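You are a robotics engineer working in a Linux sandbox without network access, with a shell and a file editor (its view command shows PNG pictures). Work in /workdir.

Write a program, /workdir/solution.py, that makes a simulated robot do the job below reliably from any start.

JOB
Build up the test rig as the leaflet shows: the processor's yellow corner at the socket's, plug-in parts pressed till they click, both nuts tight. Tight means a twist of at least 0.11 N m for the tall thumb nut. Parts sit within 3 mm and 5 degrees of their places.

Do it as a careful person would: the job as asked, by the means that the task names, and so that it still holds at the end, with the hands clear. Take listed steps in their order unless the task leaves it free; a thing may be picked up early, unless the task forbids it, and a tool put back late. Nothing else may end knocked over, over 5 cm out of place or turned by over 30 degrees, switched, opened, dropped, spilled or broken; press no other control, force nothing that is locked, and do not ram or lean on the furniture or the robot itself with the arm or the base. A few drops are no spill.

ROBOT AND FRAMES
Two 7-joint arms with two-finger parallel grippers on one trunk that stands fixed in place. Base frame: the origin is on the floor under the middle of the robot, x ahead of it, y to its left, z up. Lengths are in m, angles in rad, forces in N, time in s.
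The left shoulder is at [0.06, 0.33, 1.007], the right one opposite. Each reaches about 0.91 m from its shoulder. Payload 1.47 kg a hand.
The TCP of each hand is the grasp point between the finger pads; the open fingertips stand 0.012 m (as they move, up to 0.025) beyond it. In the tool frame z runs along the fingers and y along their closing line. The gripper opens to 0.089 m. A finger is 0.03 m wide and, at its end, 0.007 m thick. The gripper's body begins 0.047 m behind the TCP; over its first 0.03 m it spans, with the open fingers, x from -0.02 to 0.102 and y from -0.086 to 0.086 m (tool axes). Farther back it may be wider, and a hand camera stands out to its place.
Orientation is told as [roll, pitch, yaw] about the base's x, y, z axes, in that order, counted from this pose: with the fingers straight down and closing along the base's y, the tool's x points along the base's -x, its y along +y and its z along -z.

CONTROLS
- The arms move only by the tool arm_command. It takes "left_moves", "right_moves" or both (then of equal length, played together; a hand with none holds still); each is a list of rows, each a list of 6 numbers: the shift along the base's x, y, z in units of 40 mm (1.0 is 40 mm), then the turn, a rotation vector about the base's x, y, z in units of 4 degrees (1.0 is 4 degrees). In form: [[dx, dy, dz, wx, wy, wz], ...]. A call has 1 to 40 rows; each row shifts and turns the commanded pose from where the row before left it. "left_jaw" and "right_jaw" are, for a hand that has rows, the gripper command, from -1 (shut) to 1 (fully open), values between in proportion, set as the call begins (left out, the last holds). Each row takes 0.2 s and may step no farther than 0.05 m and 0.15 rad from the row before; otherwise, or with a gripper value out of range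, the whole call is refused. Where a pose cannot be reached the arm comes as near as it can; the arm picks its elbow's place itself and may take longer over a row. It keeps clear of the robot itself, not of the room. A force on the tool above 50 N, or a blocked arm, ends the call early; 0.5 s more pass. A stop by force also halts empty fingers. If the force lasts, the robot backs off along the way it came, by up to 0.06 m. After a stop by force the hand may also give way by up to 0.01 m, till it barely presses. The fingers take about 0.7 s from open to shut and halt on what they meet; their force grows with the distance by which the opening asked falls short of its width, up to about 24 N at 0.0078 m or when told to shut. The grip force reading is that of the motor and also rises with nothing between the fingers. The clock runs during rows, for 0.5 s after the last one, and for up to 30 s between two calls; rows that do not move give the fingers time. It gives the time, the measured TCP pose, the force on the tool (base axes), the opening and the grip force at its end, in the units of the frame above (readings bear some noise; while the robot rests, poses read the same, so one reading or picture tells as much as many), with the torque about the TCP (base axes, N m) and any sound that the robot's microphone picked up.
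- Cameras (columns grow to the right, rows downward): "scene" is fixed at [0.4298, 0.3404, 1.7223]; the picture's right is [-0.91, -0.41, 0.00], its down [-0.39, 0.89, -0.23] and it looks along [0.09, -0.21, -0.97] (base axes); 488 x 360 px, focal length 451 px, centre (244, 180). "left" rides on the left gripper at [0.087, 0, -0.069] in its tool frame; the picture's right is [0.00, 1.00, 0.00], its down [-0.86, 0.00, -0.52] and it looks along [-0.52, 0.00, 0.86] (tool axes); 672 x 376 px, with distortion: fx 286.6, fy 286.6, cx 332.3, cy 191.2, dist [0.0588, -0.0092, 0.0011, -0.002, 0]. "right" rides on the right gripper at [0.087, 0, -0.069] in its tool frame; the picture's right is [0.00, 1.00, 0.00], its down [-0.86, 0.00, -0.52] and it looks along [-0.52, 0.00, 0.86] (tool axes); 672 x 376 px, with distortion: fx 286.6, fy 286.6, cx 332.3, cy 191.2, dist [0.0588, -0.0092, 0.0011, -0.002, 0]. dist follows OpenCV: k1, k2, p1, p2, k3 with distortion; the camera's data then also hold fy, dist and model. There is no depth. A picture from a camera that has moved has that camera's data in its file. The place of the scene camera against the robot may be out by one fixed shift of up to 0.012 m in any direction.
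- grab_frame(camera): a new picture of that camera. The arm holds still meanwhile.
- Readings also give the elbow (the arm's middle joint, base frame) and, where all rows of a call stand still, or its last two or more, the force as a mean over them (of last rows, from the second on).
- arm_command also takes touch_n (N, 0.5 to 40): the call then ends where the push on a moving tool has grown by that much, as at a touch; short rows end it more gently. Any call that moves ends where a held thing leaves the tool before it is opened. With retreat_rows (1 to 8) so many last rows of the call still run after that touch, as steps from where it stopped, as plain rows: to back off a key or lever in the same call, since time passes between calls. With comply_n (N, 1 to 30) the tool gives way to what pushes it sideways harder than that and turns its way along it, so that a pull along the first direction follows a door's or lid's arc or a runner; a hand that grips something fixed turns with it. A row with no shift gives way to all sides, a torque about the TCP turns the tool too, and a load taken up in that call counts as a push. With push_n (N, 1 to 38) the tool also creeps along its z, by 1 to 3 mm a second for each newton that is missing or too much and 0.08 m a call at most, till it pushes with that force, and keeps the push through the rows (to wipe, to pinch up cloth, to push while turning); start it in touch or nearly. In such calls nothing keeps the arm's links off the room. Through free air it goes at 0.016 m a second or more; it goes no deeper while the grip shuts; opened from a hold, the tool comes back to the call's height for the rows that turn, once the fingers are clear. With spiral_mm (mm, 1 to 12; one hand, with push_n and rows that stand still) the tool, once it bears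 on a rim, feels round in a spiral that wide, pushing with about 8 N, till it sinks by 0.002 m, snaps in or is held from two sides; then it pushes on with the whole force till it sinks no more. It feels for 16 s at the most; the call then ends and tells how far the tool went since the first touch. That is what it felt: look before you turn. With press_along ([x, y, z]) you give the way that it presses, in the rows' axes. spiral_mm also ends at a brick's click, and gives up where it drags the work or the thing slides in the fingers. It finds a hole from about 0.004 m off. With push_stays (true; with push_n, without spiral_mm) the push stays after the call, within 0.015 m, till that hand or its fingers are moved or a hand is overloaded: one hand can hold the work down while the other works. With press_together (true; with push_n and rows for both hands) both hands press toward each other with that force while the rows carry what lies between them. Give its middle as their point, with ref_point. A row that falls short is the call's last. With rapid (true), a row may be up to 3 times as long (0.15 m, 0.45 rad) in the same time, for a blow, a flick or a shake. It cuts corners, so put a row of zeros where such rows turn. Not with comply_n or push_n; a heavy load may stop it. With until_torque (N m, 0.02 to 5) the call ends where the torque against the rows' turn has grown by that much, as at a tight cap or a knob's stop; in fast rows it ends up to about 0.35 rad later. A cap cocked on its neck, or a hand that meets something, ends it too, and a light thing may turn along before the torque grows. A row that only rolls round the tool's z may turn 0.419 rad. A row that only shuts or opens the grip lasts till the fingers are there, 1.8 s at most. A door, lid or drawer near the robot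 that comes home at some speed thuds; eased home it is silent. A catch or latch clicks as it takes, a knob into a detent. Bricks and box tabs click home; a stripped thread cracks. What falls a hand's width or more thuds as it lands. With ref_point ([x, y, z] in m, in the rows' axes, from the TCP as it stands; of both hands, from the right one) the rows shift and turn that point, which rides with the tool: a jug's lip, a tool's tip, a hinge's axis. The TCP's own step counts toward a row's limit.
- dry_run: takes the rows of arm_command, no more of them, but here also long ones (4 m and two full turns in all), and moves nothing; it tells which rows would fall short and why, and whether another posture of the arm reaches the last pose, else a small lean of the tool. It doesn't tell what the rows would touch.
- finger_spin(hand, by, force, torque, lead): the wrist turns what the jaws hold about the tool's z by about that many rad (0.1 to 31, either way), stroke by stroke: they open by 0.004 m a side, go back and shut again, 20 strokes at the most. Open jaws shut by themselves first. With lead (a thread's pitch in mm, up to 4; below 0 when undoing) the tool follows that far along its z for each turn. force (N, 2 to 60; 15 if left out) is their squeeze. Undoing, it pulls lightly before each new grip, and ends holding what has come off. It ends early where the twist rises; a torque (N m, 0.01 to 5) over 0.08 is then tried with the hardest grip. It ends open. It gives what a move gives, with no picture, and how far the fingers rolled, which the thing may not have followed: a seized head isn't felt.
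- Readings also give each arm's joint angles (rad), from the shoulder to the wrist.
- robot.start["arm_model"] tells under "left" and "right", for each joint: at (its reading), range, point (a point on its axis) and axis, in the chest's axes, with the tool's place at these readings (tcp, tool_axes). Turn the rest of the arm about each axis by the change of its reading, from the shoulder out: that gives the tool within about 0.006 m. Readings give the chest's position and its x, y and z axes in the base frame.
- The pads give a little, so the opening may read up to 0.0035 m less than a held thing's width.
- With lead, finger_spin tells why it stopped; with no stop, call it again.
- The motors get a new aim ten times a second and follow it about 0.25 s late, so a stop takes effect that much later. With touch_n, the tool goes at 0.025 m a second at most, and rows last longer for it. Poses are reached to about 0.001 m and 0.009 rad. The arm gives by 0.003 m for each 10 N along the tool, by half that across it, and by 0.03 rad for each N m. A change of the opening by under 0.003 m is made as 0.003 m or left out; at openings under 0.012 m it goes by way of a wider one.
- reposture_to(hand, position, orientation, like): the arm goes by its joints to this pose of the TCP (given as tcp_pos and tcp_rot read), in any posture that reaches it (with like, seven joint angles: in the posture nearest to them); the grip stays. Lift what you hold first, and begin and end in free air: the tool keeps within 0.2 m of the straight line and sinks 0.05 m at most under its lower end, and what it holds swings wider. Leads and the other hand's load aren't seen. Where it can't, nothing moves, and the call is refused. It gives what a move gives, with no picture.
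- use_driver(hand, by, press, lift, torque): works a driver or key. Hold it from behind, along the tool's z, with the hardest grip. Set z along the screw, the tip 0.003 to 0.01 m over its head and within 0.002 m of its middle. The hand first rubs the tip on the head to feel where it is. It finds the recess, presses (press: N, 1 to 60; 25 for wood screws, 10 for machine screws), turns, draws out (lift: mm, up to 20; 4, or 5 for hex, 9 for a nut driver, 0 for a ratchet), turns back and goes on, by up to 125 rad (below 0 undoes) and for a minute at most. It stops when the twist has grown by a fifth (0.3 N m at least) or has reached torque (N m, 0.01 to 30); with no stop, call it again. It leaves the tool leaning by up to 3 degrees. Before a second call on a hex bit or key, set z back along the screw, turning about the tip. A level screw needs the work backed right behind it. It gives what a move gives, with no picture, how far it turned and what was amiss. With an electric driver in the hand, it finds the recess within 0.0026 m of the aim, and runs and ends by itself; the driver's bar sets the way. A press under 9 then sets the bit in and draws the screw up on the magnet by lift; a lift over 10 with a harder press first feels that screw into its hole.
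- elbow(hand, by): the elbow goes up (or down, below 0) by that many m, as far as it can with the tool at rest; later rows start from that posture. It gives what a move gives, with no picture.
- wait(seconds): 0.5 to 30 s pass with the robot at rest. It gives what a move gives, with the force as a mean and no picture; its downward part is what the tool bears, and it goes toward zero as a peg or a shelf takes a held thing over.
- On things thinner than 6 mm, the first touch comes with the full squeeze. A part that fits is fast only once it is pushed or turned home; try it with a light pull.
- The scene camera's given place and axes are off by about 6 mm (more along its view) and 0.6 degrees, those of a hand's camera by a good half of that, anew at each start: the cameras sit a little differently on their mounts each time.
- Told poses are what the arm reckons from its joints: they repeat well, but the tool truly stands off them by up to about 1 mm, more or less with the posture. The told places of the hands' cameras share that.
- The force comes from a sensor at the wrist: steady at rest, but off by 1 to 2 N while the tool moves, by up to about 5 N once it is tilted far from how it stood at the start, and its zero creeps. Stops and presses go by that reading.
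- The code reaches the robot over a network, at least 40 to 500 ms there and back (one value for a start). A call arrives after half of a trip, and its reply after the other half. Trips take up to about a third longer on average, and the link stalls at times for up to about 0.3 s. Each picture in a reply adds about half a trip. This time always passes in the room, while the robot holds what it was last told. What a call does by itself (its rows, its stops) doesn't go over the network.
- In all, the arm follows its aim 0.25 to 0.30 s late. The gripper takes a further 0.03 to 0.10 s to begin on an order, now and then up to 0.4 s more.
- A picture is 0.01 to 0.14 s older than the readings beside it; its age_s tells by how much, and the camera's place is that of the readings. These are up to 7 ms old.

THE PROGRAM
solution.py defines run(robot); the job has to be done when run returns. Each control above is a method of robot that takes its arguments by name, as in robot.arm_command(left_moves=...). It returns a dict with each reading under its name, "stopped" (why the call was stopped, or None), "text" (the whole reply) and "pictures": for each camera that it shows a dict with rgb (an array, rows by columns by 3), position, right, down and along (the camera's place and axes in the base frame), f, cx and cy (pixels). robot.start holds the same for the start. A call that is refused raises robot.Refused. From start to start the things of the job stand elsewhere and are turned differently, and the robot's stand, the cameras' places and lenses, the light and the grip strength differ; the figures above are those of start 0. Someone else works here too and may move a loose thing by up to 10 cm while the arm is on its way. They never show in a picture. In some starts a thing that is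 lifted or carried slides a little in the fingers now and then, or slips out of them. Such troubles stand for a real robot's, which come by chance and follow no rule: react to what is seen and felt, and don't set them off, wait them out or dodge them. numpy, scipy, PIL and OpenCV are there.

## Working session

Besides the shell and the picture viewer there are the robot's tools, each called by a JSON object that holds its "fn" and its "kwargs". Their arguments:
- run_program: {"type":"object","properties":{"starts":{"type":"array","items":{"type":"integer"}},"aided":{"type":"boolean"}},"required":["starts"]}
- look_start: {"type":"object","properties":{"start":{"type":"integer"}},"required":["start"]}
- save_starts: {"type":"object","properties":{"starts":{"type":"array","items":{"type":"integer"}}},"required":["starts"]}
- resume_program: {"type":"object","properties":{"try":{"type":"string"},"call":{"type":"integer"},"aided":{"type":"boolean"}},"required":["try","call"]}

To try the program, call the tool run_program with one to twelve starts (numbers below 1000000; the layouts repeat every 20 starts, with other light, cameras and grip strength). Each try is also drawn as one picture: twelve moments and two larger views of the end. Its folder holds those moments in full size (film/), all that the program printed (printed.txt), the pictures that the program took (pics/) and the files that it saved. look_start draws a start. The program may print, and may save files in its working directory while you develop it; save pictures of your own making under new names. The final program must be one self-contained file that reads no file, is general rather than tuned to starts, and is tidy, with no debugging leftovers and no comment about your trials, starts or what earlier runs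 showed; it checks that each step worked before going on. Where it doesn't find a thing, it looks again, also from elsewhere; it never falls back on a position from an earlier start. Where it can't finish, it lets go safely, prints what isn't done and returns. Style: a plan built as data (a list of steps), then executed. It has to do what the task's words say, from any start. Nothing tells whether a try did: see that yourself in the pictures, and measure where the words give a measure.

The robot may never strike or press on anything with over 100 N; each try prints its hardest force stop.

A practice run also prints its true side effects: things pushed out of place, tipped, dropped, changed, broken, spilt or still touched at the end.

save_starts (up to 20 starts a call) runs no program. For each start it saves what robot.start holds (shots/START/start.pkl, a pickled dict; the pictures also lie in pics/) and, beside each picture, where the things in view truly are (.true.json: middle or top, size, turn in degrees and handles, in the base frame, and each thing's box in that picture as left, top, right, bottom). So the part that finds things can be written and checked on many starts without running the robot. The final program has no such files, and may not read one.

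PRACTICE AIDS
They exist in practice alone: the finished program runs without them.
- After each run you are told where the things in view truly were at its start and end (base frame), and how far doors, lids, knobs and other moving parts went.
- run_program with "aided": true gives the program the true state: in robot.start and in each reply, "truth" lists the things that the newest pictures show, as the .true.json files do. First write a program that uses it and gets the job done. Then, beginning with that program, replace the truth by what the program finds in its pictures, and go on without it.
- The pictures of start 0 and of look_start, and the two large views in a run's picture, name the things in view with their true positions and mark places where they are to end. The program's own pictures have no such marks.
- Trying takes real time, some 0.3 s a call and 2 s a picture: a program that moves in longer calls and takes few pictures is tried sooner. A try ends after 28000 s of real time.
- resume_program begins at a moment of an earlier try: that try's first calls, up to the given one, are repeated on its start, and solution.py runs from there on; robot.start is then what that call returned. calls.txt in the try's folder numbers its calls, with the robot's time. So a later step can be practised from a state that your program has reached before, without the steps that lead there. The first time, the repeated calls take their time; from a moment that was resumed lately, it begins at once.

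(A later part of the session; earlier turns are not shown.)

View /workdir/v/a.png

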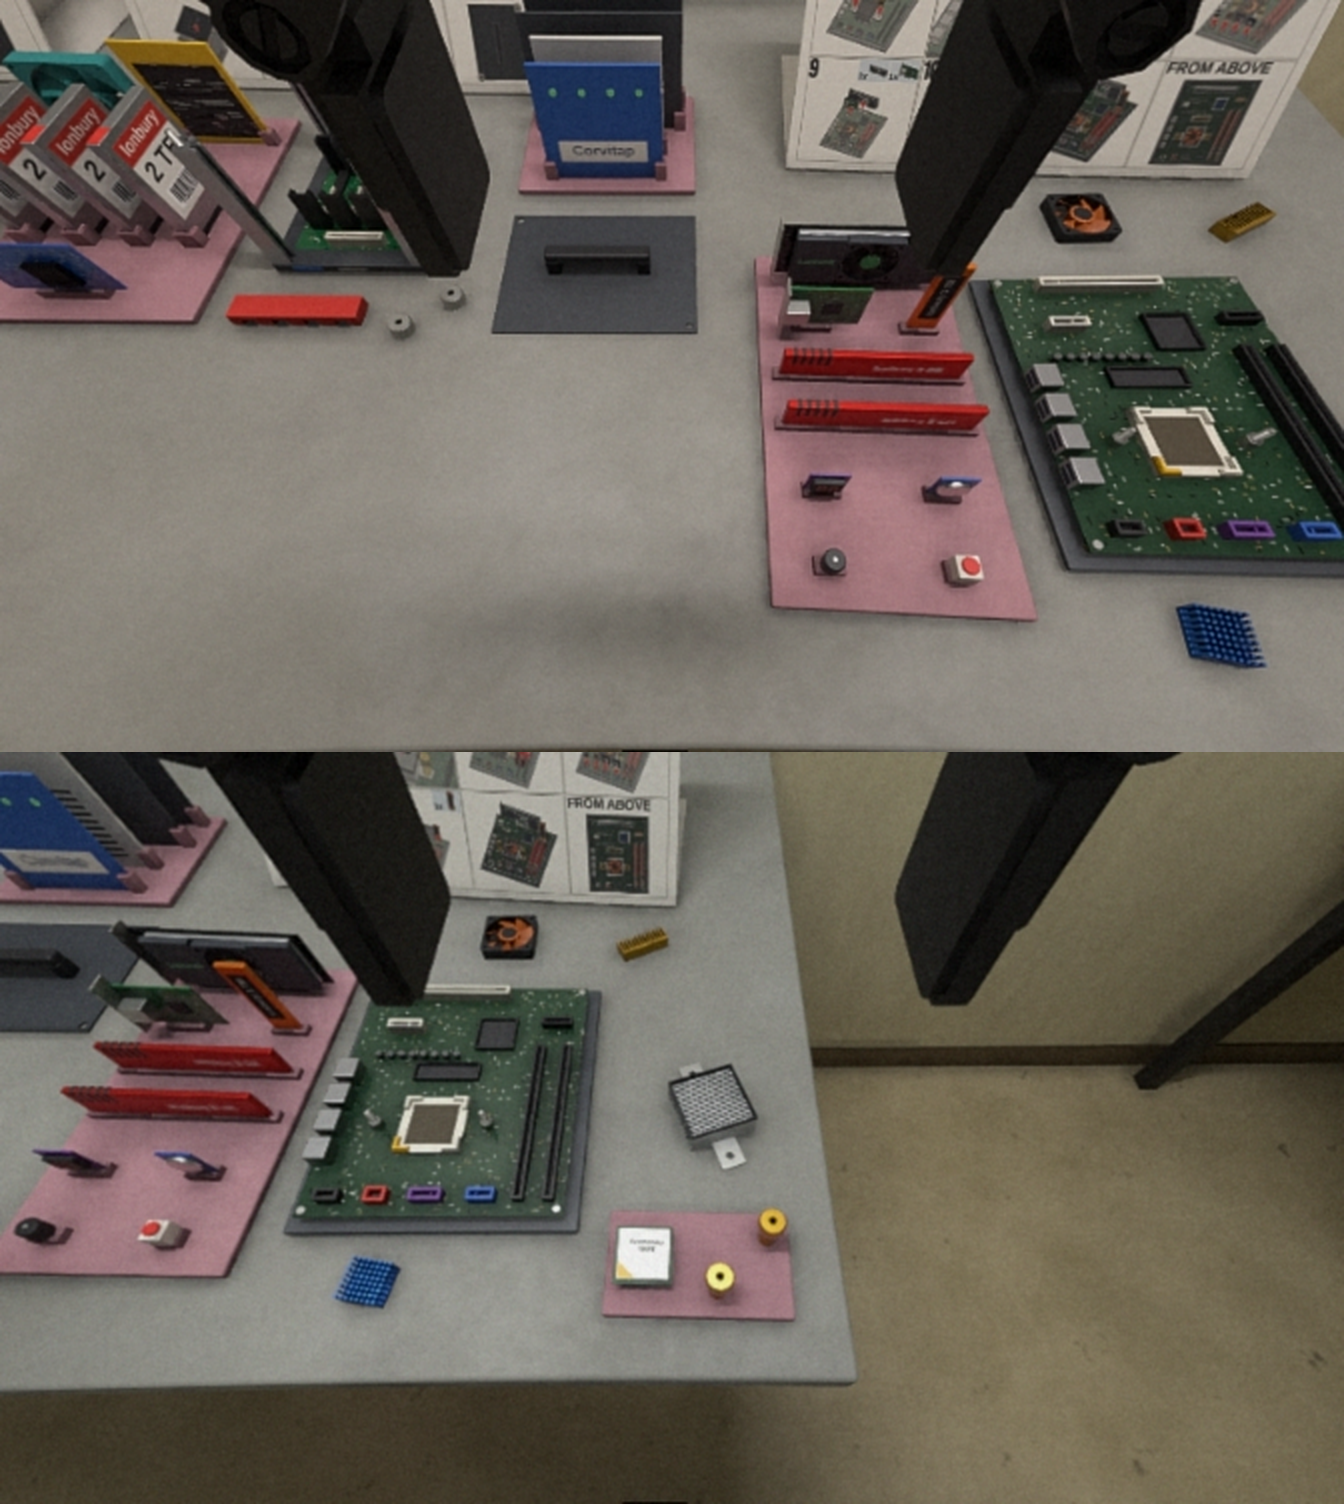

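```bash
cd /workdir && cat > tab.py <<'E'
import json,pickle,numpy as np
from collections import defaultdict
D=defaultdict(list)
for s in range(20):
    T={}
    for c in ('scene','left','right'):
        for x in json.load(open(f'/workdir/shots/{s}/pics/000_{c}.true.json'))['things']:
            T[(x['name'],tuple(x['centre']))]=x
    rig=[x for x in T.values() if x['name']=='test rig'][0]
    for x in T.values():
        D[x['name']].append((s,x['centre'],np.round(np.array(x['centre'])-rig['centre'],3).tolist(),x['yaw'],x['tilt'],x['size'],x['foot_top_z'],[k for k in x if k not in('name','centre','size','yaw','tilt','foot_top_z','box')]))
for n,l in D.items():
    print(n)
    for r in (l if n in ('long heat sink','square heat sink','processor cooler','test processor','tall thumb nut') else l[:6]): print('  ',*r)
E
python3 tab.py
```

```text
test rig
   0 [0.565, 0.115, 0.76] [0.0, 0.0, 0.0] -90.0 0 [0.21, 0.236, 0.039] [0.74, 0.779] []
   1 [0.465, -0.035, 0.76] [0.0, 0.0, 0.0] -90.0 0 [0.21, 0.236, 0.039] [0.74, 0.779] []
   2 [0.459, 0.067, 0.76] [0.0, 0.0, 0.0] -87.0 0 [0.21, 0.236, 0.039] [0.74, 0.779] []
   3 [0.405, 0.067, 0.76] [0.0, 0.0, 0.0] -88.0 0 [0.21, 0.236, 0.039] [0.74, 0.779] []
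   4 [0.597, 0.076, 0.76] [0.0, 0.0, 0.0] -89.0 0 [0.21, 0.236, 0.039] [0.74, 0.779] []
   5 [0.546, -0.032, 0.76] [0.0, 0.0, 0.0] -89.0 0 [0.21, 0.236, 0.039] [0.74, 0.779] []
test processor
   0 [0.426, -0.039, 0.76] [-0.139, -0.154, 0.0] -91.0 0 [0.04, 0.04, 0.005] [0.758, 0.763] []
   1 [0.31, -0.186, 0.76] [-0.155, -0.151, 0.0] -92.0 0 [0.04, 0.04, 0.005] [0.758, 0.763] []
   2 [0.307, -0.102, 0.76] [-0.152, -0.169, 0.0] -86.0 0 [0.04, 0.04, 0.005] [0.758, 0.763] []
   3 [0.27, -0.092, 0.76] [-0.135, -0.159, 0.0] -90.0 0 [0.04, 0.04, 0.005] [0.758, 0.763] []
   4 [0.505, -0.103, 0.76] [-0.092, -0.179, 0.0] -87.0 0 [0.04, 0.04, 0.005] [0.758, 0.763] []
   5 [0.443, -0.204, 0.76] [-0.103, -0.172, 0.0] -93.0 0 [0.04, 0.04, 0.005] [0.758, 0.763] []
   6 [0.42, -0.196, 0.76] [-0.18, -0.113, 0.0] -88.0 0 [0.04, 0.04, 0.005] [0.758, 0.763] []
   7 [0.458, -0.098, 0.76] [-0.129, -0.161, 0.0] -82.0 0 [0.04, 0.04, 0.005] [0.758, 0.763] []
   8 [0.329, -0.199, 0.76] [-0.091, -0.167, 0.0] -100.0 0 [0.04, 0.04, 0.005] [0.758, 0.763] []
   9 [0.283, -0.087, 0.76] [-0.134, -0.157, 0.0] -90.0 0 [0.04, 0.04, 0.005] [0.758, 0.763] []
   10 [0.372, -0.196, 0.76] [-0.177, -0.161, 0.0] -86.0 0 [0.04, 0.04, 0.005] [0.758, 0.763] []
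   11 [0.275, -0.207, 0.76] [-0.106, -0.177, 0.0] -90.0 0 [0.04, 0.04, 0.005] [0.758, 0.763] []
   12 [0.433, -0.137, 0.76] [-0.132, -0.152, 0.0] -90.0 0 [0.04, 0.04, 0.005] [0.758, 0.763] []
   13 [0.428, -0.059, 0.76] [-0.087, -0.174, 0.0] -94.0 0 [0.04, 0.04, 0.005] [0.758, 0.763] []
   14 [0.354, -0.126, 0.76] [-0.209, -0.085, 0.0] -89.0 0 [0.04, 0.04, 0.005] [0.758, 0.763] []
   15 [0.438, -0.156, 0.76] [-0.127, -0.171, 0.0] -91.0 0 [0.04, 0.04, 0.005] [0.758, 0.763] []
   16 [0.476, -0.089, 0.76] [-0.14, -0.159, 0.0] -87.0 0 [0.04, 0.04, 0.005] [0.758, 0.763] []
   17 [0.482, -0.15, 0.76] [-0.151, -0.166, 0.0] -101.0 0 [0.04, 0.04, 0.005] [0.758, 0.763] []
   18 [0.335, -0.097, 0.76] [-0.114, -0.168, 0.0] -94.0 0 [0.04, 0.04, 0.005] [0.758, 0.763] []
   19 [0.389, -0.096, 0.76] [-0.106, -0.165, 0.0] -96.0 0 [0.04, 0.04, 0.005] [0.758, 0.763] []
processor cooler
   0 [0.551, -0.09, 0.752] [-0.014, -0.205, -0.008] 20.0 0 [0.104, 0.055, 0.024] [0.74, 0.764] []
   1 [0.407, -0.24, 0.752] [-0.058, -0.205, -0.008] 102.0 0 [0.104, 0.055, 0.024] [0.74, 0.764] []
   2 [0.497, -0.118, 0.752] [0.038, -0.185, -0.008] -115.0 0 [0.104, 0.055, 0.024] [0.74, 0.764] []
   3 [0.378, -0.146, 0.752] [-0.027, -0.213, -0.008] -105.0 0 [0.104, 0.055, 0.024] [0.74, 0.764] []
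   4 [0.653, -0.112, 0.752] [0.056, -0.188, -0.008] 114.0 0 [0.104, 0.055, 0.024] [0.74, 0.764] []
   5 [0.535, -0.218, 0.752] [-0.011, -0.186, -0.008] -91.0 0 [0.104, 0.055, 0.024] [0.74, 0.764] []
   6 [0.52, -0.292, 0.752] [-0.08, -0.209, -0.008] -98.0 0 [0.104, 0.055, 0.024] [0.74, 0.764] []
   7 [0.584, -0.136, 0.752] [-0.003, -0.199, -0.008] -84.0 0 [0.104, 0.055, 0.024] [0.74, 0.764] []
   8 [0.451, -0.222, 0.752] [0.031, -0.19, -0.008] -18.0 0 [0.104, 0.055, 0.024] [0.74, 0.764] []
   9 [0.392, -0.155, 0.752] [-0.025, -0.225, -0.008] -93.0 0 [0.104, 0.055, 0.024] [0.74, 0.764] []
   10 [0.481, -0.234, 0.752] [-0.068, -0.199, -0.008] 97.0 0 [0.104, 0.055, 0.024] [0.74, 0.764] []
   11 [0.36, -0.214, 0.752] [-0.021, -0.184, -0.008] -89.0 0 [0.104, 0.055, 0.024] [0.74, 0.764] []
   12 [0.625, -0.185, 0.752] [0.06, -0.2, -0.008] 137.0 0 [0.104, 0.055, 0.024] [0.74, 0.764] []
   13 [0.344, 0.059, 0.752] [-0.171, -0.056, -0.008] 102.0 0 [0.104, 0.055, 0.024] [0.74, 0.764] []
   14 [0.485, -0.224, 0.752] [-0.078, -0.183, -0.008] -96.0 0 [0.104, 0.055, 0.024] [0.74, 0.764] []
   15 [0.546, -0.172, 0.752] [-0.019, -0.187, -0.008] 59.0 0 [0.104, 0.055, 0.024] [0.74, 0.764] []
   16 [0.566, -0.112, 0.752] [-0.05, -0.182, -0.008] -89.0 0 [0.104, 0.055, 0.024] [0.74, 0.764] []
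   17 [0.597, -0.161, 0.752] [-0.036, -0.177, -0.008] -90.0 0 [0.104, 0.055, 0.024] [0.74, 0.764] []
   18 [0.474, -0.139, 0.752] [0.025, -0.21, -0.008] -13.0 0 [0.104, 0.055, 0.024] [0.74, 0.764] []
   19 [0.481, -0.143, 0.752] [-0.014, -0.212, -0.008] -87.0 0 [0.104, 0.055, 0.024] [0.74, 0.764] []
memory module
   0 [0.545, 0.324, 0.765] [-0.02, 0.209, 0.005] 178.0 0 [0.006, 0.133, 0.034] [0.748, 0.782] []
   0 [0.587, 0.322, 0.765] [0.022, 0.207, 0.005] 178.0 0 [0.006, 0.133, 0.034] [0.748, 0.782] []
   1 [0.433, 0.181, 0.765] [-0.032, 0.216, 0.005] -177.0 0 [0.006, 0.133, 0.034] [0.748, 0.782] []
   1 [0.475, 0.183, 0.765] [0.01, 0.218, 0.005] -177.0 0 [0.006, 0.133, 0.034] [0.748, 0.782] []
   2 [0.462, 0.286, 0.765] [0.003, 0.219, 0.005] -180.0 0 [0.006, 0.133, 0.034] [0.748, 0.782] []
   2 [0.504, 0.286, 0.765] [0.045, 0.219, 0.005] -180.0 0 [0.006, 0.133, 0.034] [0.748, 0.782] []
graphics card
   0 [0.679, 0.319, 0.783] [0.114, 0.204, 0.023] -92.0 2 [0.138, 0.015, 0.07] [0.748, 0.818] []
   1 [0.568, 0.187, 0.783] [0.103, 0.222, 0.023] -87.0 2 [0.138, 0.015, 0.07] [0.748, 0.818] []
   2 [0.597, 0.286, 0.783] [0.138, 0.219, 0.023] -90.0 2 [0.138, 0.015, 0.07] [0.748, 0.818] []
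   3 [0.571, 0.276, 0.783] [0.166, 0.209, 0.023] -90.0 2 [0.138, 0.015, 0.07] [0.748, 0.818] []
   4 [0.764, 0.304, 0.783] [0.167, 0.228, 0.023] -89.0 2 [0.138, 0.015, 0.07] [0.748, 0.818] []
   5 [0.701, 0.172, 0.783] [0.155, 0.204, 0.023] -94.0 2 [0.138, 0.015, 0.07] [0.748, 0.818] []
network card
   0 [0.628, 0.355, 0.778] [0.063, 0.24, 0.018] -92.0 2 [0.063, 0.016, 0.06] [0.748, 0.808] []
   1 [0.514, 0.218, 0.778] [0.049, 0.253, 0.018] -87.0 2 [0.063, 0.016, 0.06] [0.748, 0.808] []
   2 [0.545, 0.32, 0.778] [0.086, 0.253, 0.018] -90.0 2 [0.063, 0.016, 0.06] [0.748, 0.808] []
   3 [0.518, 0.309, 0.778] [0.113, 0.242, 0.018] -90.0 2 [0.063, 0.016, 0.06] [0.748, 0.808] []
   4 [0.711, 0.336, 0.778] [0.114, 0.26, 0.018] -89.0 2 [0.063, 0.016, 0.06] [0.748, 0.808] []
   5 [0.651, 0.209, 0.778] [0.105, 0.241, 0.018] -94.0 2 [0.063, 0.016, 0.06] [0.748, 0.808] []
flash drive
   0 [0.63, 0.274, 0.788] [0.065, 0.159, 0.028] -92.0 2 [0.022, 0.005, 0.08] [0.748, 0.828] []
   1 [0.522, 0.138, 0.788] [0.057, 0.173, 0.028] -87.0 2 [0.022, 0.005, 0.08] [0.748, 0.828] []
   2 [0.55, 0.239, 0.788] [0.091, 0.172, 0.028] -90.0 2 [0.022, 0.005, 0.08] [0.748, 0.828] []
   3 [0.523, 0.229, 0.788] [0.118, 0.162, 0.028] -90.0 2 [0.022, 0.005, 0.08] [0.748, 0.828] []
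   4 [0.718, 0.256, 0.788] [0.121, 0.18, 0.028] -89.0 2 [0.022, 0.005, 0.08] [0.748, 0.828] []
   5 [0.65, 0.128, 0.788] [0.104, 0.16, 0.028] -94.0 2 [0.022, 0.005, 0.08] [0.748, 0.828] []
round beeper
   0 [0.446, 0.37, 0.758] [-0.119, 0.255, -0.002] -92.0 0 [0.014, 0.014, 0.021] [0.748, 0.769] []
   1 [0.332, 0.22, 0.758] [-0.133, 0.255, -0.002] -87.0 0 [0.014, 0.014, 0.021] [0.748, 0.769] []
   2 [0.362, 0.328, 0.758] [-0.097, 0.261, -0.002] -90.0 0 [0.014, 0.014, 0.021] [0.748, 0.769] []
   3 [0.336, 0.319, 0.758] [-0.069, 0.252, -0.002] -90.0 0 [0.014, 0.014, 0.021] [0.748, 0.769] []
   4 [0.529, 0.342, 0.758] [-0.068, 0.266, -0.002] -89.0 0 [0.014, 0.014, 0.021] [0.748, 0.769] []
   5 [0.47, 0.23, 0.758] [-0.076, 0.262, -0.002] -94.0 0 [0.014, 0.014, 0.021] [0.748, 0.769] []
start module
   0 [0.443, 0.29, 0.759] [-0.122, 0.175, -0.001] -92.0 0 [0.014, 0.014, 0.022] [0.748, 0.77] []
   1 [0.335, 0.14, 0.759] [-0.13, 0.175, -0.001] -87.0 0 [0.014, 0.014, 0.022] [0.748, 0.77] []
   2 [0.363, 0.248, 0.759] [-0.096, 0.181, -0.001] -90.0 0 [0.014, 0.014, 0.022] [0.748, 0.77] []
   3 [0.336, 0.239, 0.759] [-0.069, 0.172, -0.001] -90.0 0 [0.014, 0.014, 0.022] [0.748, 0.77] []
   4 [0.53, 0.262, 0.759] [-0.067, 0.186, -0.001] -89.0 0 [0.014, 0.014, 0.022] [0.748, 0.77] []
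   5 [0.465, 0.15, 0.759] [-0.081, 0.182, -0.001] -94.0 0 [0.014, 0.014, 0.022] [0.748, 0.77] []
code display
   0 [0.494, 0.369, 0.765] [-0.071, 0.254, 0.005] -92.0 1 [0.026, 0.006, 0.034] [0.748, 0.782] []
   1 [0.379, 0.222, 0.765] [-0.086, 0.257, 0.005] -87.0 1 [0.026, 0.006, 0.034] [0.748, 0.782] []
   2 [0.41, 0.328, 0.765] [-0.049, 0.261, 0.005] -90.0 1 [0.026, 0.006, 0.034] [0.748, 0.782] []
   3 [0.384, 0.319, 0.765] [-0.021, 0.252, 0.005] -90.0 1 [0.026, 0.006, 0.034] [0.748, 0.782] []
   4 [0.577, 0.343, 0.765] [-0.02, 0.267, 0.005] -89.0 1 [0.026, 0.006, 0.034] [0.748, 0.782] []
   5 [0.517, 0.227, 0.765] [-0.029, 0.259, 0.005] -94.0 1 [0.026, 0.006, 0.034] [0.748, 0.782] []
clock module
   0 [0.492, 0.289, 0.765] [-0.073, 0.174, 0.005] -92.0 1 [0.024, 0.006, 0.035] [0.748, 0.783] []
   1 [0.383, 0.142, 0.765] [-0.082, 0.177, 0.005] -87.0 1 [0.024, 0.006, 0.035] [0.748, 0.783] []
   2 [0.411, 0.248, 0.765] [-0.048, 0.181, 0.005] -90.0 1 [0.024, 0.006, 0.035] [0.748, 0.783] []
   3 [0.384, 0.239, 0.765] [-0.021, 0.172, 0.005] -90.0 1 [0.024, 0.006, 0.035] [0.748, 0.783] []
   4 [0.579, 0.263, 0.765] [-0.018, 0.187, 0.005] -89.0 1 [0.024, 0.006, 0.035] [0.748, 0.783] []
   5 [0.513, 0.147, 0.765] [-0.033, 0.179, 0.005] -94.0 1 [0.024, 0.006, 0.035] [0.748, 0.783] []
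square heat sink
   0 [0.412, 0.15, 0.747] [-0.153, 0.035, -0.013] -100.0 0 [0.028, 0.028, 0.015] [0.74, 0.755] []
   1 [0.498, -0.213, 0.747] [0.033, -0.178, -0.013] 92.0 0 [0.028, 0.028, 0.015] [0.74, 0.755] []
   2 [0.639, 0.026, 0.747] [0.18, -0.041, -0.013] 44.0 0 [0.028, 0.028, 0.015] [0.74, 0.755] []
   3 [0.595, 0.137, 0.747] [0.19, 0.07, -0.013] 3.0 0 [0.028, 0.028, 0.015] [0.74, 0.755] []
   4 [0.811, -0.179, 0.747] [0.214, -0.255, -0.013] -59.0 0 [0.028, 0.028, 0.015] [0.74, 0.755] []
   5 [0.702, -0.016, 0.747] [0.156, 0.016, -0.013] -15.0 0 [0.028, 0.028, 0.015] [0.74, 0.755] []
   6 [0.729, -0.315, 0.747] [0.129, -0.232, -0.013] -70.0 0 [0.028, 0.028, 0.015] [0.74, 0.755] []
   7 [0.789, -0.042, 0.747] [0.202, -0.105, -0.013] 94.0 0 [0.028, 0.028, 0.015] [0.74, 0.755] []
   8 [0.575, -0.203, 0.747] [0.155, -0.171, -0.013] -124.0 0 [0.028, 0.028, 0.015] [0.74, 0.755] []
   9 [0.258, 0.045, 0.747] [-0.159, -0.025, -0.013] 30.0 0 [0.028, 0.028, 0.015] [0.74, 0.755] []
   10 [0.563, -0.221, 0.747] [0.014, -0.186, -0.013] -16.0 0 [0.028, 0.028, 0.015] [0.74, 0.755] []
   11 [0.538, -0.195, 0.747] [0.157, -0.165, -0.013] 85.0 0 [0.028, 0.028, 0.015] [0.74, 0.755] []
   12 [0.734, -0.026, 0.747] [0.169, -0.041, -0.013] 148.0 0 [0.028, 0.028, 0.015] [0.74, 0.755] []
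   13 [0.583, -0.155, 0.747] [0.068, -0.27, -0.013] -151.0 0 [0.028, 0.028, 0.015] [0.74, 0.755] []
   14 [0.379, -0.055, 0.747] [-0.184, -0.014, -0.013] 127.0 0 [0.028, 0.028, 0.015] [0.74, 0.755] []
   15 [0.769, -0.202, 0.747] [0.204, -0.217, -0.013] 161.0 0 [0.028, 0.028, 0.015] [0.74, 0.755] []
   16 [0.746, -0.148, 0.747] [0.13, -0.218, -0.013] 75.0 0 [0.028, 0.028, 0.015] [0.74, 0.755] []
   17 [0.855, -0.245, 0.747] [0.222, -0.261, -0.013] -107.0 0 [0.028, 0.028, 0.015] [0.74, 0.755] []
   18 [0.625, -0.031, 0.747] [0.176, -0.102, -0.013] 69.0 0 [0.028, 0.028, 0.015] [0.74, 0.755] []
   19 [0.561, -0.195, 0.747] [0.066, -0.264, -0.013] 180.0 0 [0.028, 0.028, 0.015] [0.74, 0.755] []
long heat sink
   0 [0.746, -0.027, 0.746] [0.181, -0.142, -0.014] 117.0 90 [0.048, 0.012, 0.018] [0.74, 0.752] []
   1 [0.629, -0.093, 0.746] [0.164, -0.058, -0.014] 45.0 90 [0.048, 0.012, 0.018] [0.74, 0.752] []
   2 [0.694, -0.142, 0.746] [0.235, -0.209, -0.014] 102.0 90 [0.048, 0.012, 0.018] [0.74, 0.752] []
   3 [0.602, 0.062, 0.746] [0.197, -0.005, -0.014] -114.0 90 [0.048, 0.012, 0.018] [0.74, 0.752] []
   4 [0.784, 0.124, 0.746] [0.187, 0.048, -0.014] -164.0 90 [0.048, 0.012, 0.018] [0.74, 0.752] []
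   5 [0.715, -0.196, 0.746] [0.169, -0.164, -0.014] 51.0 90 [0.048, 0.012, 0.018] [0.74, 0.752] []
   6 [0.732, -0.259, 0.746] [0.132, -0.176, -0.014] 153.0 90 [0.048, 0.012, 0.018] [0.74, 0.752] []
   7 [0.733, -0.155, 0.746] [0.146, -0.218, -0.014] 5.0 90 [0.048, 0.012, 0.018] [0.74, 0.752] []
   8 [0.583, -0.019, 0.746] [0.163, 0.013, -0.014] 95.0 90 [0.048, 0.012, 0.018] [0.74, 0.752] []
   9 [0.365, -0.071, 0.746] [-0.052, -0.141, -0.014] 16.0 90 [0.048, 0.012, 0.018] [0.74, 0.752] []
   10 [0.732, -0.26, 0.746] [0.183, -0.225, -0.014] -79.0 90 [0.048, 0.012, 0.018] [0.74, 0.752] []
   11 [0.419, -0.288, 0.746] [0.038, -0.258, -0.014] 95.0 90 [0.048, 0.012, 0.018] [0.74, 0.752] []
   12 [0.521, -0.159, 0.746] [-0.044, -0.174, -0.014] 47.0 90 [0.048, 0.012, 0.018] [0.74, 0.752] []
   13 [0.683, -0.046, 0.746] [0.168, -0.161, -0.014] -152.0 90 [0.048, 0.012, 0.018] [0.74, 0.752] []
   14 [0.647, -0.262, 0.746] [0.084, -0.221, -0.014] 110.0 90 [0.048, 0.012, 0.018] [0.74, 0.752] []
   15 [0.701, -0.175, 0.746] [0.136, -0.19, -0.014] -24.0 90 [0.048, 0.012, 0.018] [0.74, 0.752] []
   16 [0.64, -0.171, 0.746] [0.024, -0.241, -0.014] -113.0 90 [0.048, 0.012, 0.018] [0.74, 0.752] []
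   17 [0.778, -0.148, 0.746] [0.145, -0.164, -0.014] -145.0 90 [0.048, 0.012, 0.018] [0.74, 0.752] []
   18 [0.638, 0.041, 0.746] [0.189, -0.03, -0.014] 113.0 90 [0.048, 0.012, 0.018] [0.74, 0.752] []
   19 [0.679, -0.105, 0.746] [0.184, -0.174, -0.014] -36.0 90 [0.048, 0.012, 0.018] [0.74, 0.752] []
tall thumb nut
   0 [0.405, -0.09, 0.764] [-0.16, -0.205, 0.004] 89.0 0 [0.018, 0.018, 0.033] [0.748, 0.781] []
   0 [0.442, -0.126, 0.764] [-0.123, -0.241, 0.004] 89.0 0 [0.018, 0.018, 0.033] [0.748, 0.781] []
   1 [0.288, -0.236, 0.764] [-0.177, -0.201, 0.004] 88.0 0 [0.018, 0.018, 0.033] [0.748, 0.781] []
   1 [0.324, -0.273, 0.764] [-0.141, -0.238, 0.004] 88.0 0 [0.018, 0.018, 0.033] [0.748, 0.781] []
   2 [0.291, -0.154, 0.764] [-0.168, -0.221, 0.004] 94.0 0 [0.018, 0.018, 0.033] [0.748, 0.781] []
   2 [0.332, -0.187, 0.764] [-0.127, -0.254, 0.004] 94.0 0 [0.018, 0.018, 0.033] [0.748, 0.781] []
   3 [0.25, -0.143, 0.764] [-0.155, -0.21, 0.004] 90.0 0 [0.018, 0.018, 0.033] [0.748, 0.781] []
   3 [0.288, -0.179, 0.764] [-0.117, -0.246, 0.004] 90.0 0 [0.018, 0.018, 0.033] [0.748, 0.781] []
   4 [0.488, -0.155, 0.764] [-0.109, -0.231, 0.004] 93.0 0 [0.018, 0.018, 0.033] [0.748, 0.781] []
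   4 [0.528, -0.189, 0.764] [-0.069, -0.265, 0.004] 93.0 0 [0.018, 0.018, 0.033] [0.748, 0.781] []
   5 [0.421, -0.254, 0.764] [-0.125, -0.222, 0.004] 87.0 0 [0.018, 0.018, 0.033] [0.748, 0.781] []
   5 [0.457, -0.292, 0.764] [-0.089, -0.26, 0.004] 87.0 0 [0.018, 0.018, 0.033] [0.748, 0.781] []
   6 [0.402, -0.248, 0.764] [-0.198, -0.165, 0.004] 92.0 0 [0.018, 0.018, 0.033] [0.748, 0.781] []
   6 [0.441, -0.282, 0.764] [-0.159, -0.199, 0.004] 92.0 0 [0.018, 0.018, 0.033] [0.748, 0.781] []
   7 [0.445, -0.152, 0.764] [-0.142, -0.215, 0.004] 98.0 0 [0.018, 0.018, 0.033] [0.748, 0.781] []
   7 [0.487, -0.182, 0.764] [-0.1, -0.245, 0.004] 97.0 0 [0.018, 0.018, 0.033] [0.748, 0.781] []
   8 [0.3, -0.246, 0.764] [-0.12, -0.214, 0.004] 80.0 0 [0.018, 0.018, 0.033] [0.748, 0.781] []
   8 [0.331, -0.288, 0.764] [-0.089, -0.256, 0.004] 80.0 0 [0.018, 0.018, 0.033] [0.748, 0.781] []
   9 [0.263, -0.138, 0.764] [-0.154, -0.208, 0.004] 90.0 0 [0.018, 0.018, 0.033] [0.748, 0.781] []
   9 [0.301, -0.174, 0.764] [-0.116, -0.244, 0.004] 90.0 0 [0.018, 0.018, 0.033] [0.748, 0.781] []
   10 [0.356, -0.248, 0.764] [-0.193, -0.213, 0.004] 94.0 0 [0.018, 0.018, 0.033] [0.748, 0.781] []
   10 [0.397, -0.282, 0.764] [-0.152, -0.247, 0.004] 94.0 0 [0.018, 0.018, 0.033] [0.748, 0.781] []
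   11 [0.255, -0.258, 0.764] [-0.126, -0.228, 0.004] 90.0 0 [0.018, 0.018, 0.033] [0.748, 0.781] []
   11 [0.293, -0.294, 0.764] [-0.088, -0.264, 0.004] 90.0 0 [0.018, 0.018, 0.033] [0.748, 0.781] []
   12 [0.413, -0.188, 0.764] [-0.152, -0.203, 0.004] 90.0 0 [0.018, 0.018, 0.033] [0.748, 0.781] []
   12 [0.451, -0.224, 0.764] [-0.114, -0.239, 0.004] 90.0 0 [0.018, 0.018, 0.033] [0.748, 0.781] []
   13 [0.405, -0.108, 0.764] [-0.11, -0.223, 0.004] 86.0 0 [0.018, 0.018, 0.033] [0.748, 0.781] []
   13 [0.44, -0.147, 0.764] [-0.075, -0.262, 0.004] 86.0 0 [0.018, 0.018, 0.033] [0.748, 0.781] []
   14 [0.335, -0.177, 0.764] [-0.228, -0.136, 0.004] 91.0 0 [0.018, 0.018, 0.033] [0.748, 0.781] []
   14 [0.373, -0.213, 0.764] [-0.19, -0.172, 0.004] 91.0 0 [0.018, 0.018, 0.033] [0.748, 0.781] []
   15 [0.417, -0.207, 0.764] [-0.148, -0.222, 0.004] 89.0 0 [0.018, 0.018, 0.033] [0.748, 0.781] []
   15 [0.454, -0.244, 0.764] [-0.111, -0.259, 0.004] 89.0 0 [0.018, 0.018, 0.033] [0.748, 0.781] []
   16 [0.458, -0.141, 0.764] [-0.158, -0.211, 0.004] 93.0 0 [0.018, 0.018, 0.033] [0.748, 0.781] []
   16 [0.498, -0.175, 0.764] [-0.118, -0.245, 0.004] 93.0 0 [0.018, 0.018, 0.033] [0.748, 0.781] []
   17 [0.452, -0.196, 0.764] [-0.181, -0.212, 0.004] 79.0 0 [0.018, 0.018, 0.033] [0.748, 0.781] []
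   17 [0.483, -0.238, 0.764] [-0.15, -0.254, 0.004] 79.0 0 [0.018, 0.018, 0.033] [0.748, 0.781] []
   18 [0.312, -0.146, 0.764] [-0.137, -0.217, 0.004] 86.0 0 [0.018, 0.018, 0.033] [0.748, 0.781] []
   18 [0.347, -0.185, 0.764] [-0.102, -0.256, 0.004] 86.0 0 [0.018, 0.018, 0.033] [0.748, 0.781] []
   19 [0.364, -0.144, 0.764] [-0.131, -0.213, 0.004] 84.0 0 [0.018, 0.018, 0.033] [0.748, 0.781] []
   19 [0.398, -0.184, 0.764] [-0.097, -0.253, 0.004] 84.0 0 [0.018, 0.018, 0.033] [0.748, 0.781] []
cooler fan
   18 [0.585, -0.156, 0.746] [0.136, -0.227, -0.014] 173.0 0 [0.05, 0.05, 0.012] [0.74, 0.752] []
   19 [0.587, -0.136, 0.746] [0.092, -0.205, -0.014] -98.0 0 [0.05, 0.05, 0.012] [0.74, 0.752] []
```

```bash
cd /workdir && mkdir -p dev && cat > dev/cam.py <<'E'
import numpy as np, cv2, json, pickle
from PIL import Image
def load(path):
    d=json.load(open(path.replace('.png','.json')))
    d['rgb']=np.array(Image.open(path).convert('RGB'))
    for k in('position','right','down','along'): d[k]=np.array(d[k],float)
    return d
def KD(p):
    K=np.array([[p['f'],0,p['cx']],[0,p.get('fy',p['f']),p['cy']],[0,0,1.]])
    return K,np.array(p.get('dist',[0,0,0,0,0]),float)
def axes(p): return np.array([p['right'],p['down'],p['along']],float)
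def ray(p,uv):
    K,D=KD(p)
    n=cv2.undistortPoints(np.array(uv,float).reshape(-1,1,2),K,D).reshape(-1,2)
    return np.c_[n,np.ones(len(n))]@axes(p)
def onplane(p,uv,z):
    r=ray(p,uv); t=(z-p['position'][2])/r[:,2]
    return p['position']+r*t[:,None]
def project(p,X):
    X=np.asarray(X,float); sh=X.shape[:-1]
    c=(X.reshape(-1,3)-p['position'])@axes(p).T
    x,y=c[:,0]/c[:,2],c[:,1]/c[:,2]
    K,D=KD(p); r2=x*x+y*y; k=1+D[0]*r2+D[1]*r2*r2
    xd=x*k+2*D[2]*x*y+D[3]*(r2+2*x*x); yd=y*k+D[2]*(r2+2*y*y)+2*D[3]*x*y
    return np.stack([K[0,0]*xd+K[0,2],K[1,1]*yd+K[1,2]],-1).reshape(sh+(2,))
def tri(ps,uvs):
    A=np.zeros((3,3));b=np.zeros(3)
    for p,uv in zip(ps,uvs):
        d=ray(p,[uv])[0];d/=np.linalg.norm(d);M=np.eye(3)-np.outer(d,d);A+=M;b+=M@p['position']
    return np.linalg.solve(A,b)
E
cd dev && python3 -c "
from cam import *
L=load('../shots/0/pics/000_left.png');R=load('../shots/0/pics/000_right.png');S=load('../shots/0/pics/000_scene.png')
f=lambda x,y:(671-x/2,375-y/2)
print(onplane(L,[f(787,167),f(1250,177)],0.74))
print(onplane(R,[f(677,903-752)],0.74))
print(onplane(S,[(69,211),(164,56)],0.74))
print(tri([L,S],[f(815,70),(40,179)]))
"

```

```text
[[ 0.8274989   0.35602477  0.74      ]
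 [ 0.80169056 -0.06133434  0.74      ]]
[[ 0.82079036 -0.06136369  0.74      ]]
[[ 0.8467009   0.35109191  0.74      ]
 [ 0.82102973 -0.07010898  0.74      ]]
[0.92560348 0.31979377 0.77414431]
```

```bash
cd /workdir && cat > dev/xlib.py <<'E'
import numpy as np, time
from scipy.spatial.transform import Rotation as Rot
R0=np.diag([-1.,1.,-1.])
def rpy(r): return Rot.from_euler('xyz',r).as_matrix()@R0
class X:
    def __init__(s,robot):
        s.r=robot; s.last=robot.start
        s.cmd={h:s.pose(h) for h in('left','right')}
    def pose(s,h): return np.array(s.last[h+'_tcp_pos']),rpy(s.last[h+'_tcp_rot'])
    def rows(s,h,p,R,step=0.04,turn=0.12):
        p0,Ra=s.pose(h)
        w=Rot.from_matrix(R@Ra.T).as_rotvec(); d=np.array(p)-p0
        n=max(1,int(np.ceil(max(np.linalg.norm(d)/step,np.linalg.norm(w)/turn))))
        return [list(d/n/0.04)+list(w/n/np.radians(4))]*n
    def go(s,h,p,R,step=0.04,turn=0.12,**k):
        rows=s.rows(h,p,R,step,turn)
        while rows:
            s.last=s.r.arm_command(**{h+'_moves':rows[:40]},**k); rows=rows[40:]
            if s.last['stopped']: print('STOPPED',s.last['stopped']); break
        return s.last
    def camgo(s,h,target,dist,pitch,yaw=0):
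        R=rpy([0,pitch,yaw]); along=R@np.array([-0.52,0,0.854])
        c=np.array(target)-along*dist
        return s.go(h,c-R@np.array([0.087,0,-0.069]),R)
E
cat > dev/e1.py <<'E'
def run(robot):
    x=X(robot)
    t=time.time()
    r=x.go('left',[0.5,0.3,1.05],rpy([0,0,0]))
    print(r['text']); print(r.keys(), r['pictures'].keys(), time.time()-t)
    r=robot.grab_frame(camera='left'); print(r['text'], r.keys())
    x.go('right',[0.4,-0.3,1.08],rpy([0,0,0]))
    b=np.array([0.825,0.145,0.74]); u=np.array([-0.07,-1,0]); v=np.array([0.5,-0.035,0.866])
    x.camgo('left',b+v*0.15,0.33,-0.5,-0.07); robot.grab_frame(camera='left')
    for vv in (0.22,0.13,0.05):
        for uu in (-0.15,-0.05,0.05,0.15):
            r=x.camgo('left',b+u*uu+v*vv,0.19,-0.5,-0.07); print(r['left_tcp_pos'],r['left_tcp_rot'],r['stopped'],r['time'])
            robot.grab_frame(camera='left')
E
cat dev/xlib.py dev/e1.py > solution.py
```

```text
(no output)
```

{"fn": "run_program", "kwargs": {"starts": [0]}}

```text
start 0: the program ran to its end; ended at 33 s after 29 calls; force stops 0; side effects: none; picture: runs/002_start0/film.png
truly, at the start (base frame, m): test rig middle [0.565, 0.115, 0.76], turned -90.0 degrees; test processor middle [0.426, -0.039, 0.76], turned -91.0 degrees; processor cooler middle [0.551, -0.09, 0.752], turned 20.0 degrees; memory module middle [0.545, 0.324, 0.765], turned 178.0 degrees; memory module middle [0.587, 0.322, 0.765], turned 178.0 degrees; graphics card middle [0.679, 0.319, 0.783], turned -92.0 degrees; network card middle [0.628, 0.355, 0.778], turned -92.0 degrees; flash drive middle [0.63, 0.274, 0.788], turned -92.0 degrees; round beeper middle [0.446, 0.37, 0.758], turned -92.0 degrees; start module middle [0.443, 0.29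, 0.759], turned -92.0 degrees; code display middle [0.494, 0.369, 0.765], turned -92.0 degrees; clock module middle [0.492, 0.289, 0.765], turned -92.0 degrees; square heat sink middle [0.412, 0.15, 0.747], turned -100.0 degrees; long heat sink middle [0.746, -0.027, 0.746], turned 117.0 degrees; tall thumb nut middle [0.405, -0.09, 0.764], turned 89.0 degrees; tall thumb nut middle [0.442, -0.126, 0.764], turned 89.0 degrees
truly, at the end (base frame, m): test rig middle [0.565, 0.115, 0.76], turned -90.0 degrees; test processor middle [0.426, -0.039, 0.76], turned -91.0 degrees; processor cooler middle [0.551, -0.09, 0.752], turned 20.0 degrees; memory module middle [0.545, 0.324, 0.765], turned 178.0 degrees; memory module middle [0.587, 0.322, 0.765], turned 178.0 degrees; graphics card middle [0.679, 0.319, 0.783], turned -92.0 degrees; network card middle [0.628, 0.355, 0.778], turned -92.0 degrees; flash drive middle [0.63, 0.274, 0.788], turned -92.0 degrees; round beeper middle [0.446, 0.37, 0.758], turned -92.0 degrees; start module middle [0.443, 0.29, 0.759], turned -92.0 degrees; code display middle [0.494, 0.369, 0.765], turned -92.0 degrees; clock module middle [0.492, 0.289, 0.765], turned -92.0 degrees; square heat sink middle [0.412, 0.15, 0.747], turned -100.0 degrees; long heat sink middle [0.746, -0.027, 0.746], turned 117.0 degrees; tall thumb nut middle [0.405, -0.09, 0.764], turned 89.0 degrees; tall thumb nut middle [0.442, -0.126, 0.764], turned 89.0 degrees
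time: 1.7
left_tcp_pos: [0.4999, 0.3005, 1.0497]
left_tcp_rot: [0.0, 0.002, 0.002]
left_force: [0.0, 0.2, -0.1]
left_wrist_torque: [-0.02, 0.01, -0.01]
left_width: 0.0889
left_grasp_force: 0.1
left_joint angles: [-0.941, -0.222, 0.911, 1.941, 0.18, 1.346, 3.06]
left_elbow: [0.074, 0.2792, 1.3001]
right_tcp_pos: [0.3871, -0.0631, 1.0792]
right_tcp_rot: [0.0, -0.003, 0.002]
right_force: [-0.1, 0.3, -0.1]
right_wrist_torque: [-0.04, -0.01, 0.0]
right_width: 0.0889
right_grasp_force: 0.1
right_joint angles: [0.658, -0.195, 0.026, 1.927, 0.002, 1.407, -2.461]
right_elbow: [0.0552, -0.3321, 1.305]
left joints allow a turn about the tool's z of: [6.109, -0.698]
chest position: [0.0, 0.0002, 1.007]
chest axes: [[1.0, 0.0, 0.0], [0.0, 1.0, -0.0001], [0.0, 0.0001, 1.0]]
dict_keys(['stopped', 'text', 'time', 'left_tcp_pos', 'left_tcp_rot', 'left_force', 'left_wrist_torque', 'left_width', 'left_grasp_force', 'left_joint angles', 'left_elbow', 'right_tcp_pos', 'right_tcp_rot', 'right_force', 'right_wrist_torque', 'right_width', 'right_grasp_force', 'right_joint angles', 'right_elbow', "left joints allow a turn about the tool's z of", 'chest position', 'chest axes', 'pictures']) dict_keys([]) 1.2508769035339355
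taken dict_keys(['stopped', 'text', 'taken', 'pictures'])
[0.8655, 0.2706, 1.0084] [-0.002, -0.504, -0.068] None 9.6
[0.8658, 0.2685, 1.0081] [0.0, -0.504, -0.068] None 10.9
[0.8648, 0.258, 1.0069] [-0.002, -0.504, -0.068] None 13.1
[0.8638, 0.2382, 1.0079] [0.0, -0.509, -0.068] None 15.2
[0.8451, 0.2945, 0.9282] [0.004, -0.501, -0.072] None 17.3
[0.8389, 0.195, 0.9287] [0.0, -0.501, -0.073] None 19.8
[0.8318, 0.0936, 0.9287] [-0.002, -0.496, -0.066] None 22.5
[0.8313, 0.0901, 0.9277] [-0.002, -0.497, -0.068] None 23.8
[0.8048, 0.2959, 0.8602] [-0.005, -0.499, -0.07] None 26.1
[0.7985, 0.1983, 0.8597] [0.0, -0.497, -0.068] None 27.8
[0.7915, 0.0978, 0.8592] [0.0, -0.506, -0.07] None 30.4
[0.7867, 0.0242, 0.8595] [0.0, -0.506, -0.07] None 32.2
```

```bash
cd /workdir && ls runs/002_start0 runs/002_start0/pics && cat runs/002_start0/calls.txt | head -20 && cat > dev/sheet.py <<'E'
import sys
from PIL import Image, ImageDraw
def sheet(files,out,cols=2,scale=1.5,rot=True):
    ims=[]
    for f in files:
        im=Image.open(f).convert('RGB')
        if rot and im.size[0]==672: im=im.rotate(180)
        im=im.resize((int(im.size[0]*scale),int(im.size[1]*scale)),Image.LANCZOS)
        ImageDraw.Draw(im).text((3,3),f.split('/')[-1],fill=(255,255,0))
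        ims.append(im)
    w=max(i.size[0] for i in ims);h=max(i.size[1] for i in ims)
    W=Image.new('RGB',(w*cols,h*((len(ims)+cols-1)//cols)))
    for i,im in enumerate(ims): W.paste(im,((i%cols)*w,(i//cols)*h))
    W.save(out)
if __name__=='__main__':
    sheet(sys.argv[4:],sys.argv[1],int(sys.argv[2]),float(sys.argv[3]))
E
python3 dev/sheet.py v/a.png 2 1.4 $(ls runs/002_start0/pics/*left.png | sed -n '3,4p;7,10p')
```

```text
runs/002_start0:
calls.txt
film
film.png
pics
printed.txt
solution.py

runs/002_start0/pics:
000_left.json
000_left.png
000_right.json
000_right.png
000_scene.json
000_scene.png
002_left.json
002_left.png
006_left.json
006_left.png
008_left.json
008_left.png
010_left.json
010_left.png
013_left.json
013_left.png
015_left.json
015_left.png
017_left.json
017_left.png
020_left.json
020_left.png
022_left.json
022_left.png
024_left.json
024_left.png
027_left.json
027_left.png
029_left.json
029_left.png
031_left.json
031_left.png
034_left.json
034_left.png
1 1.7 s arm_command
2 1.9 s grab_frame
3 4.0 s arm_command
4 6.4 s arm_command
5 6.7 s grab_frame
6 9.6 s arm_command
7 9.8 s grab_frame
8 10.9 s arm_command
9 11.2 s grab_frame
10 13.1 s arm_command
11 13.3 s grab_frame
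12 15.2 s arm_command
13 15.5 s grab_frame
14 17.3 s arm_command
15 17.5 s grab_frame
16 19.8 s arm_command
17 20.0 s grab_frame
18 22.5 s arm_command
19 22.7 s grab_frame
20 23.8 s arm_command
```

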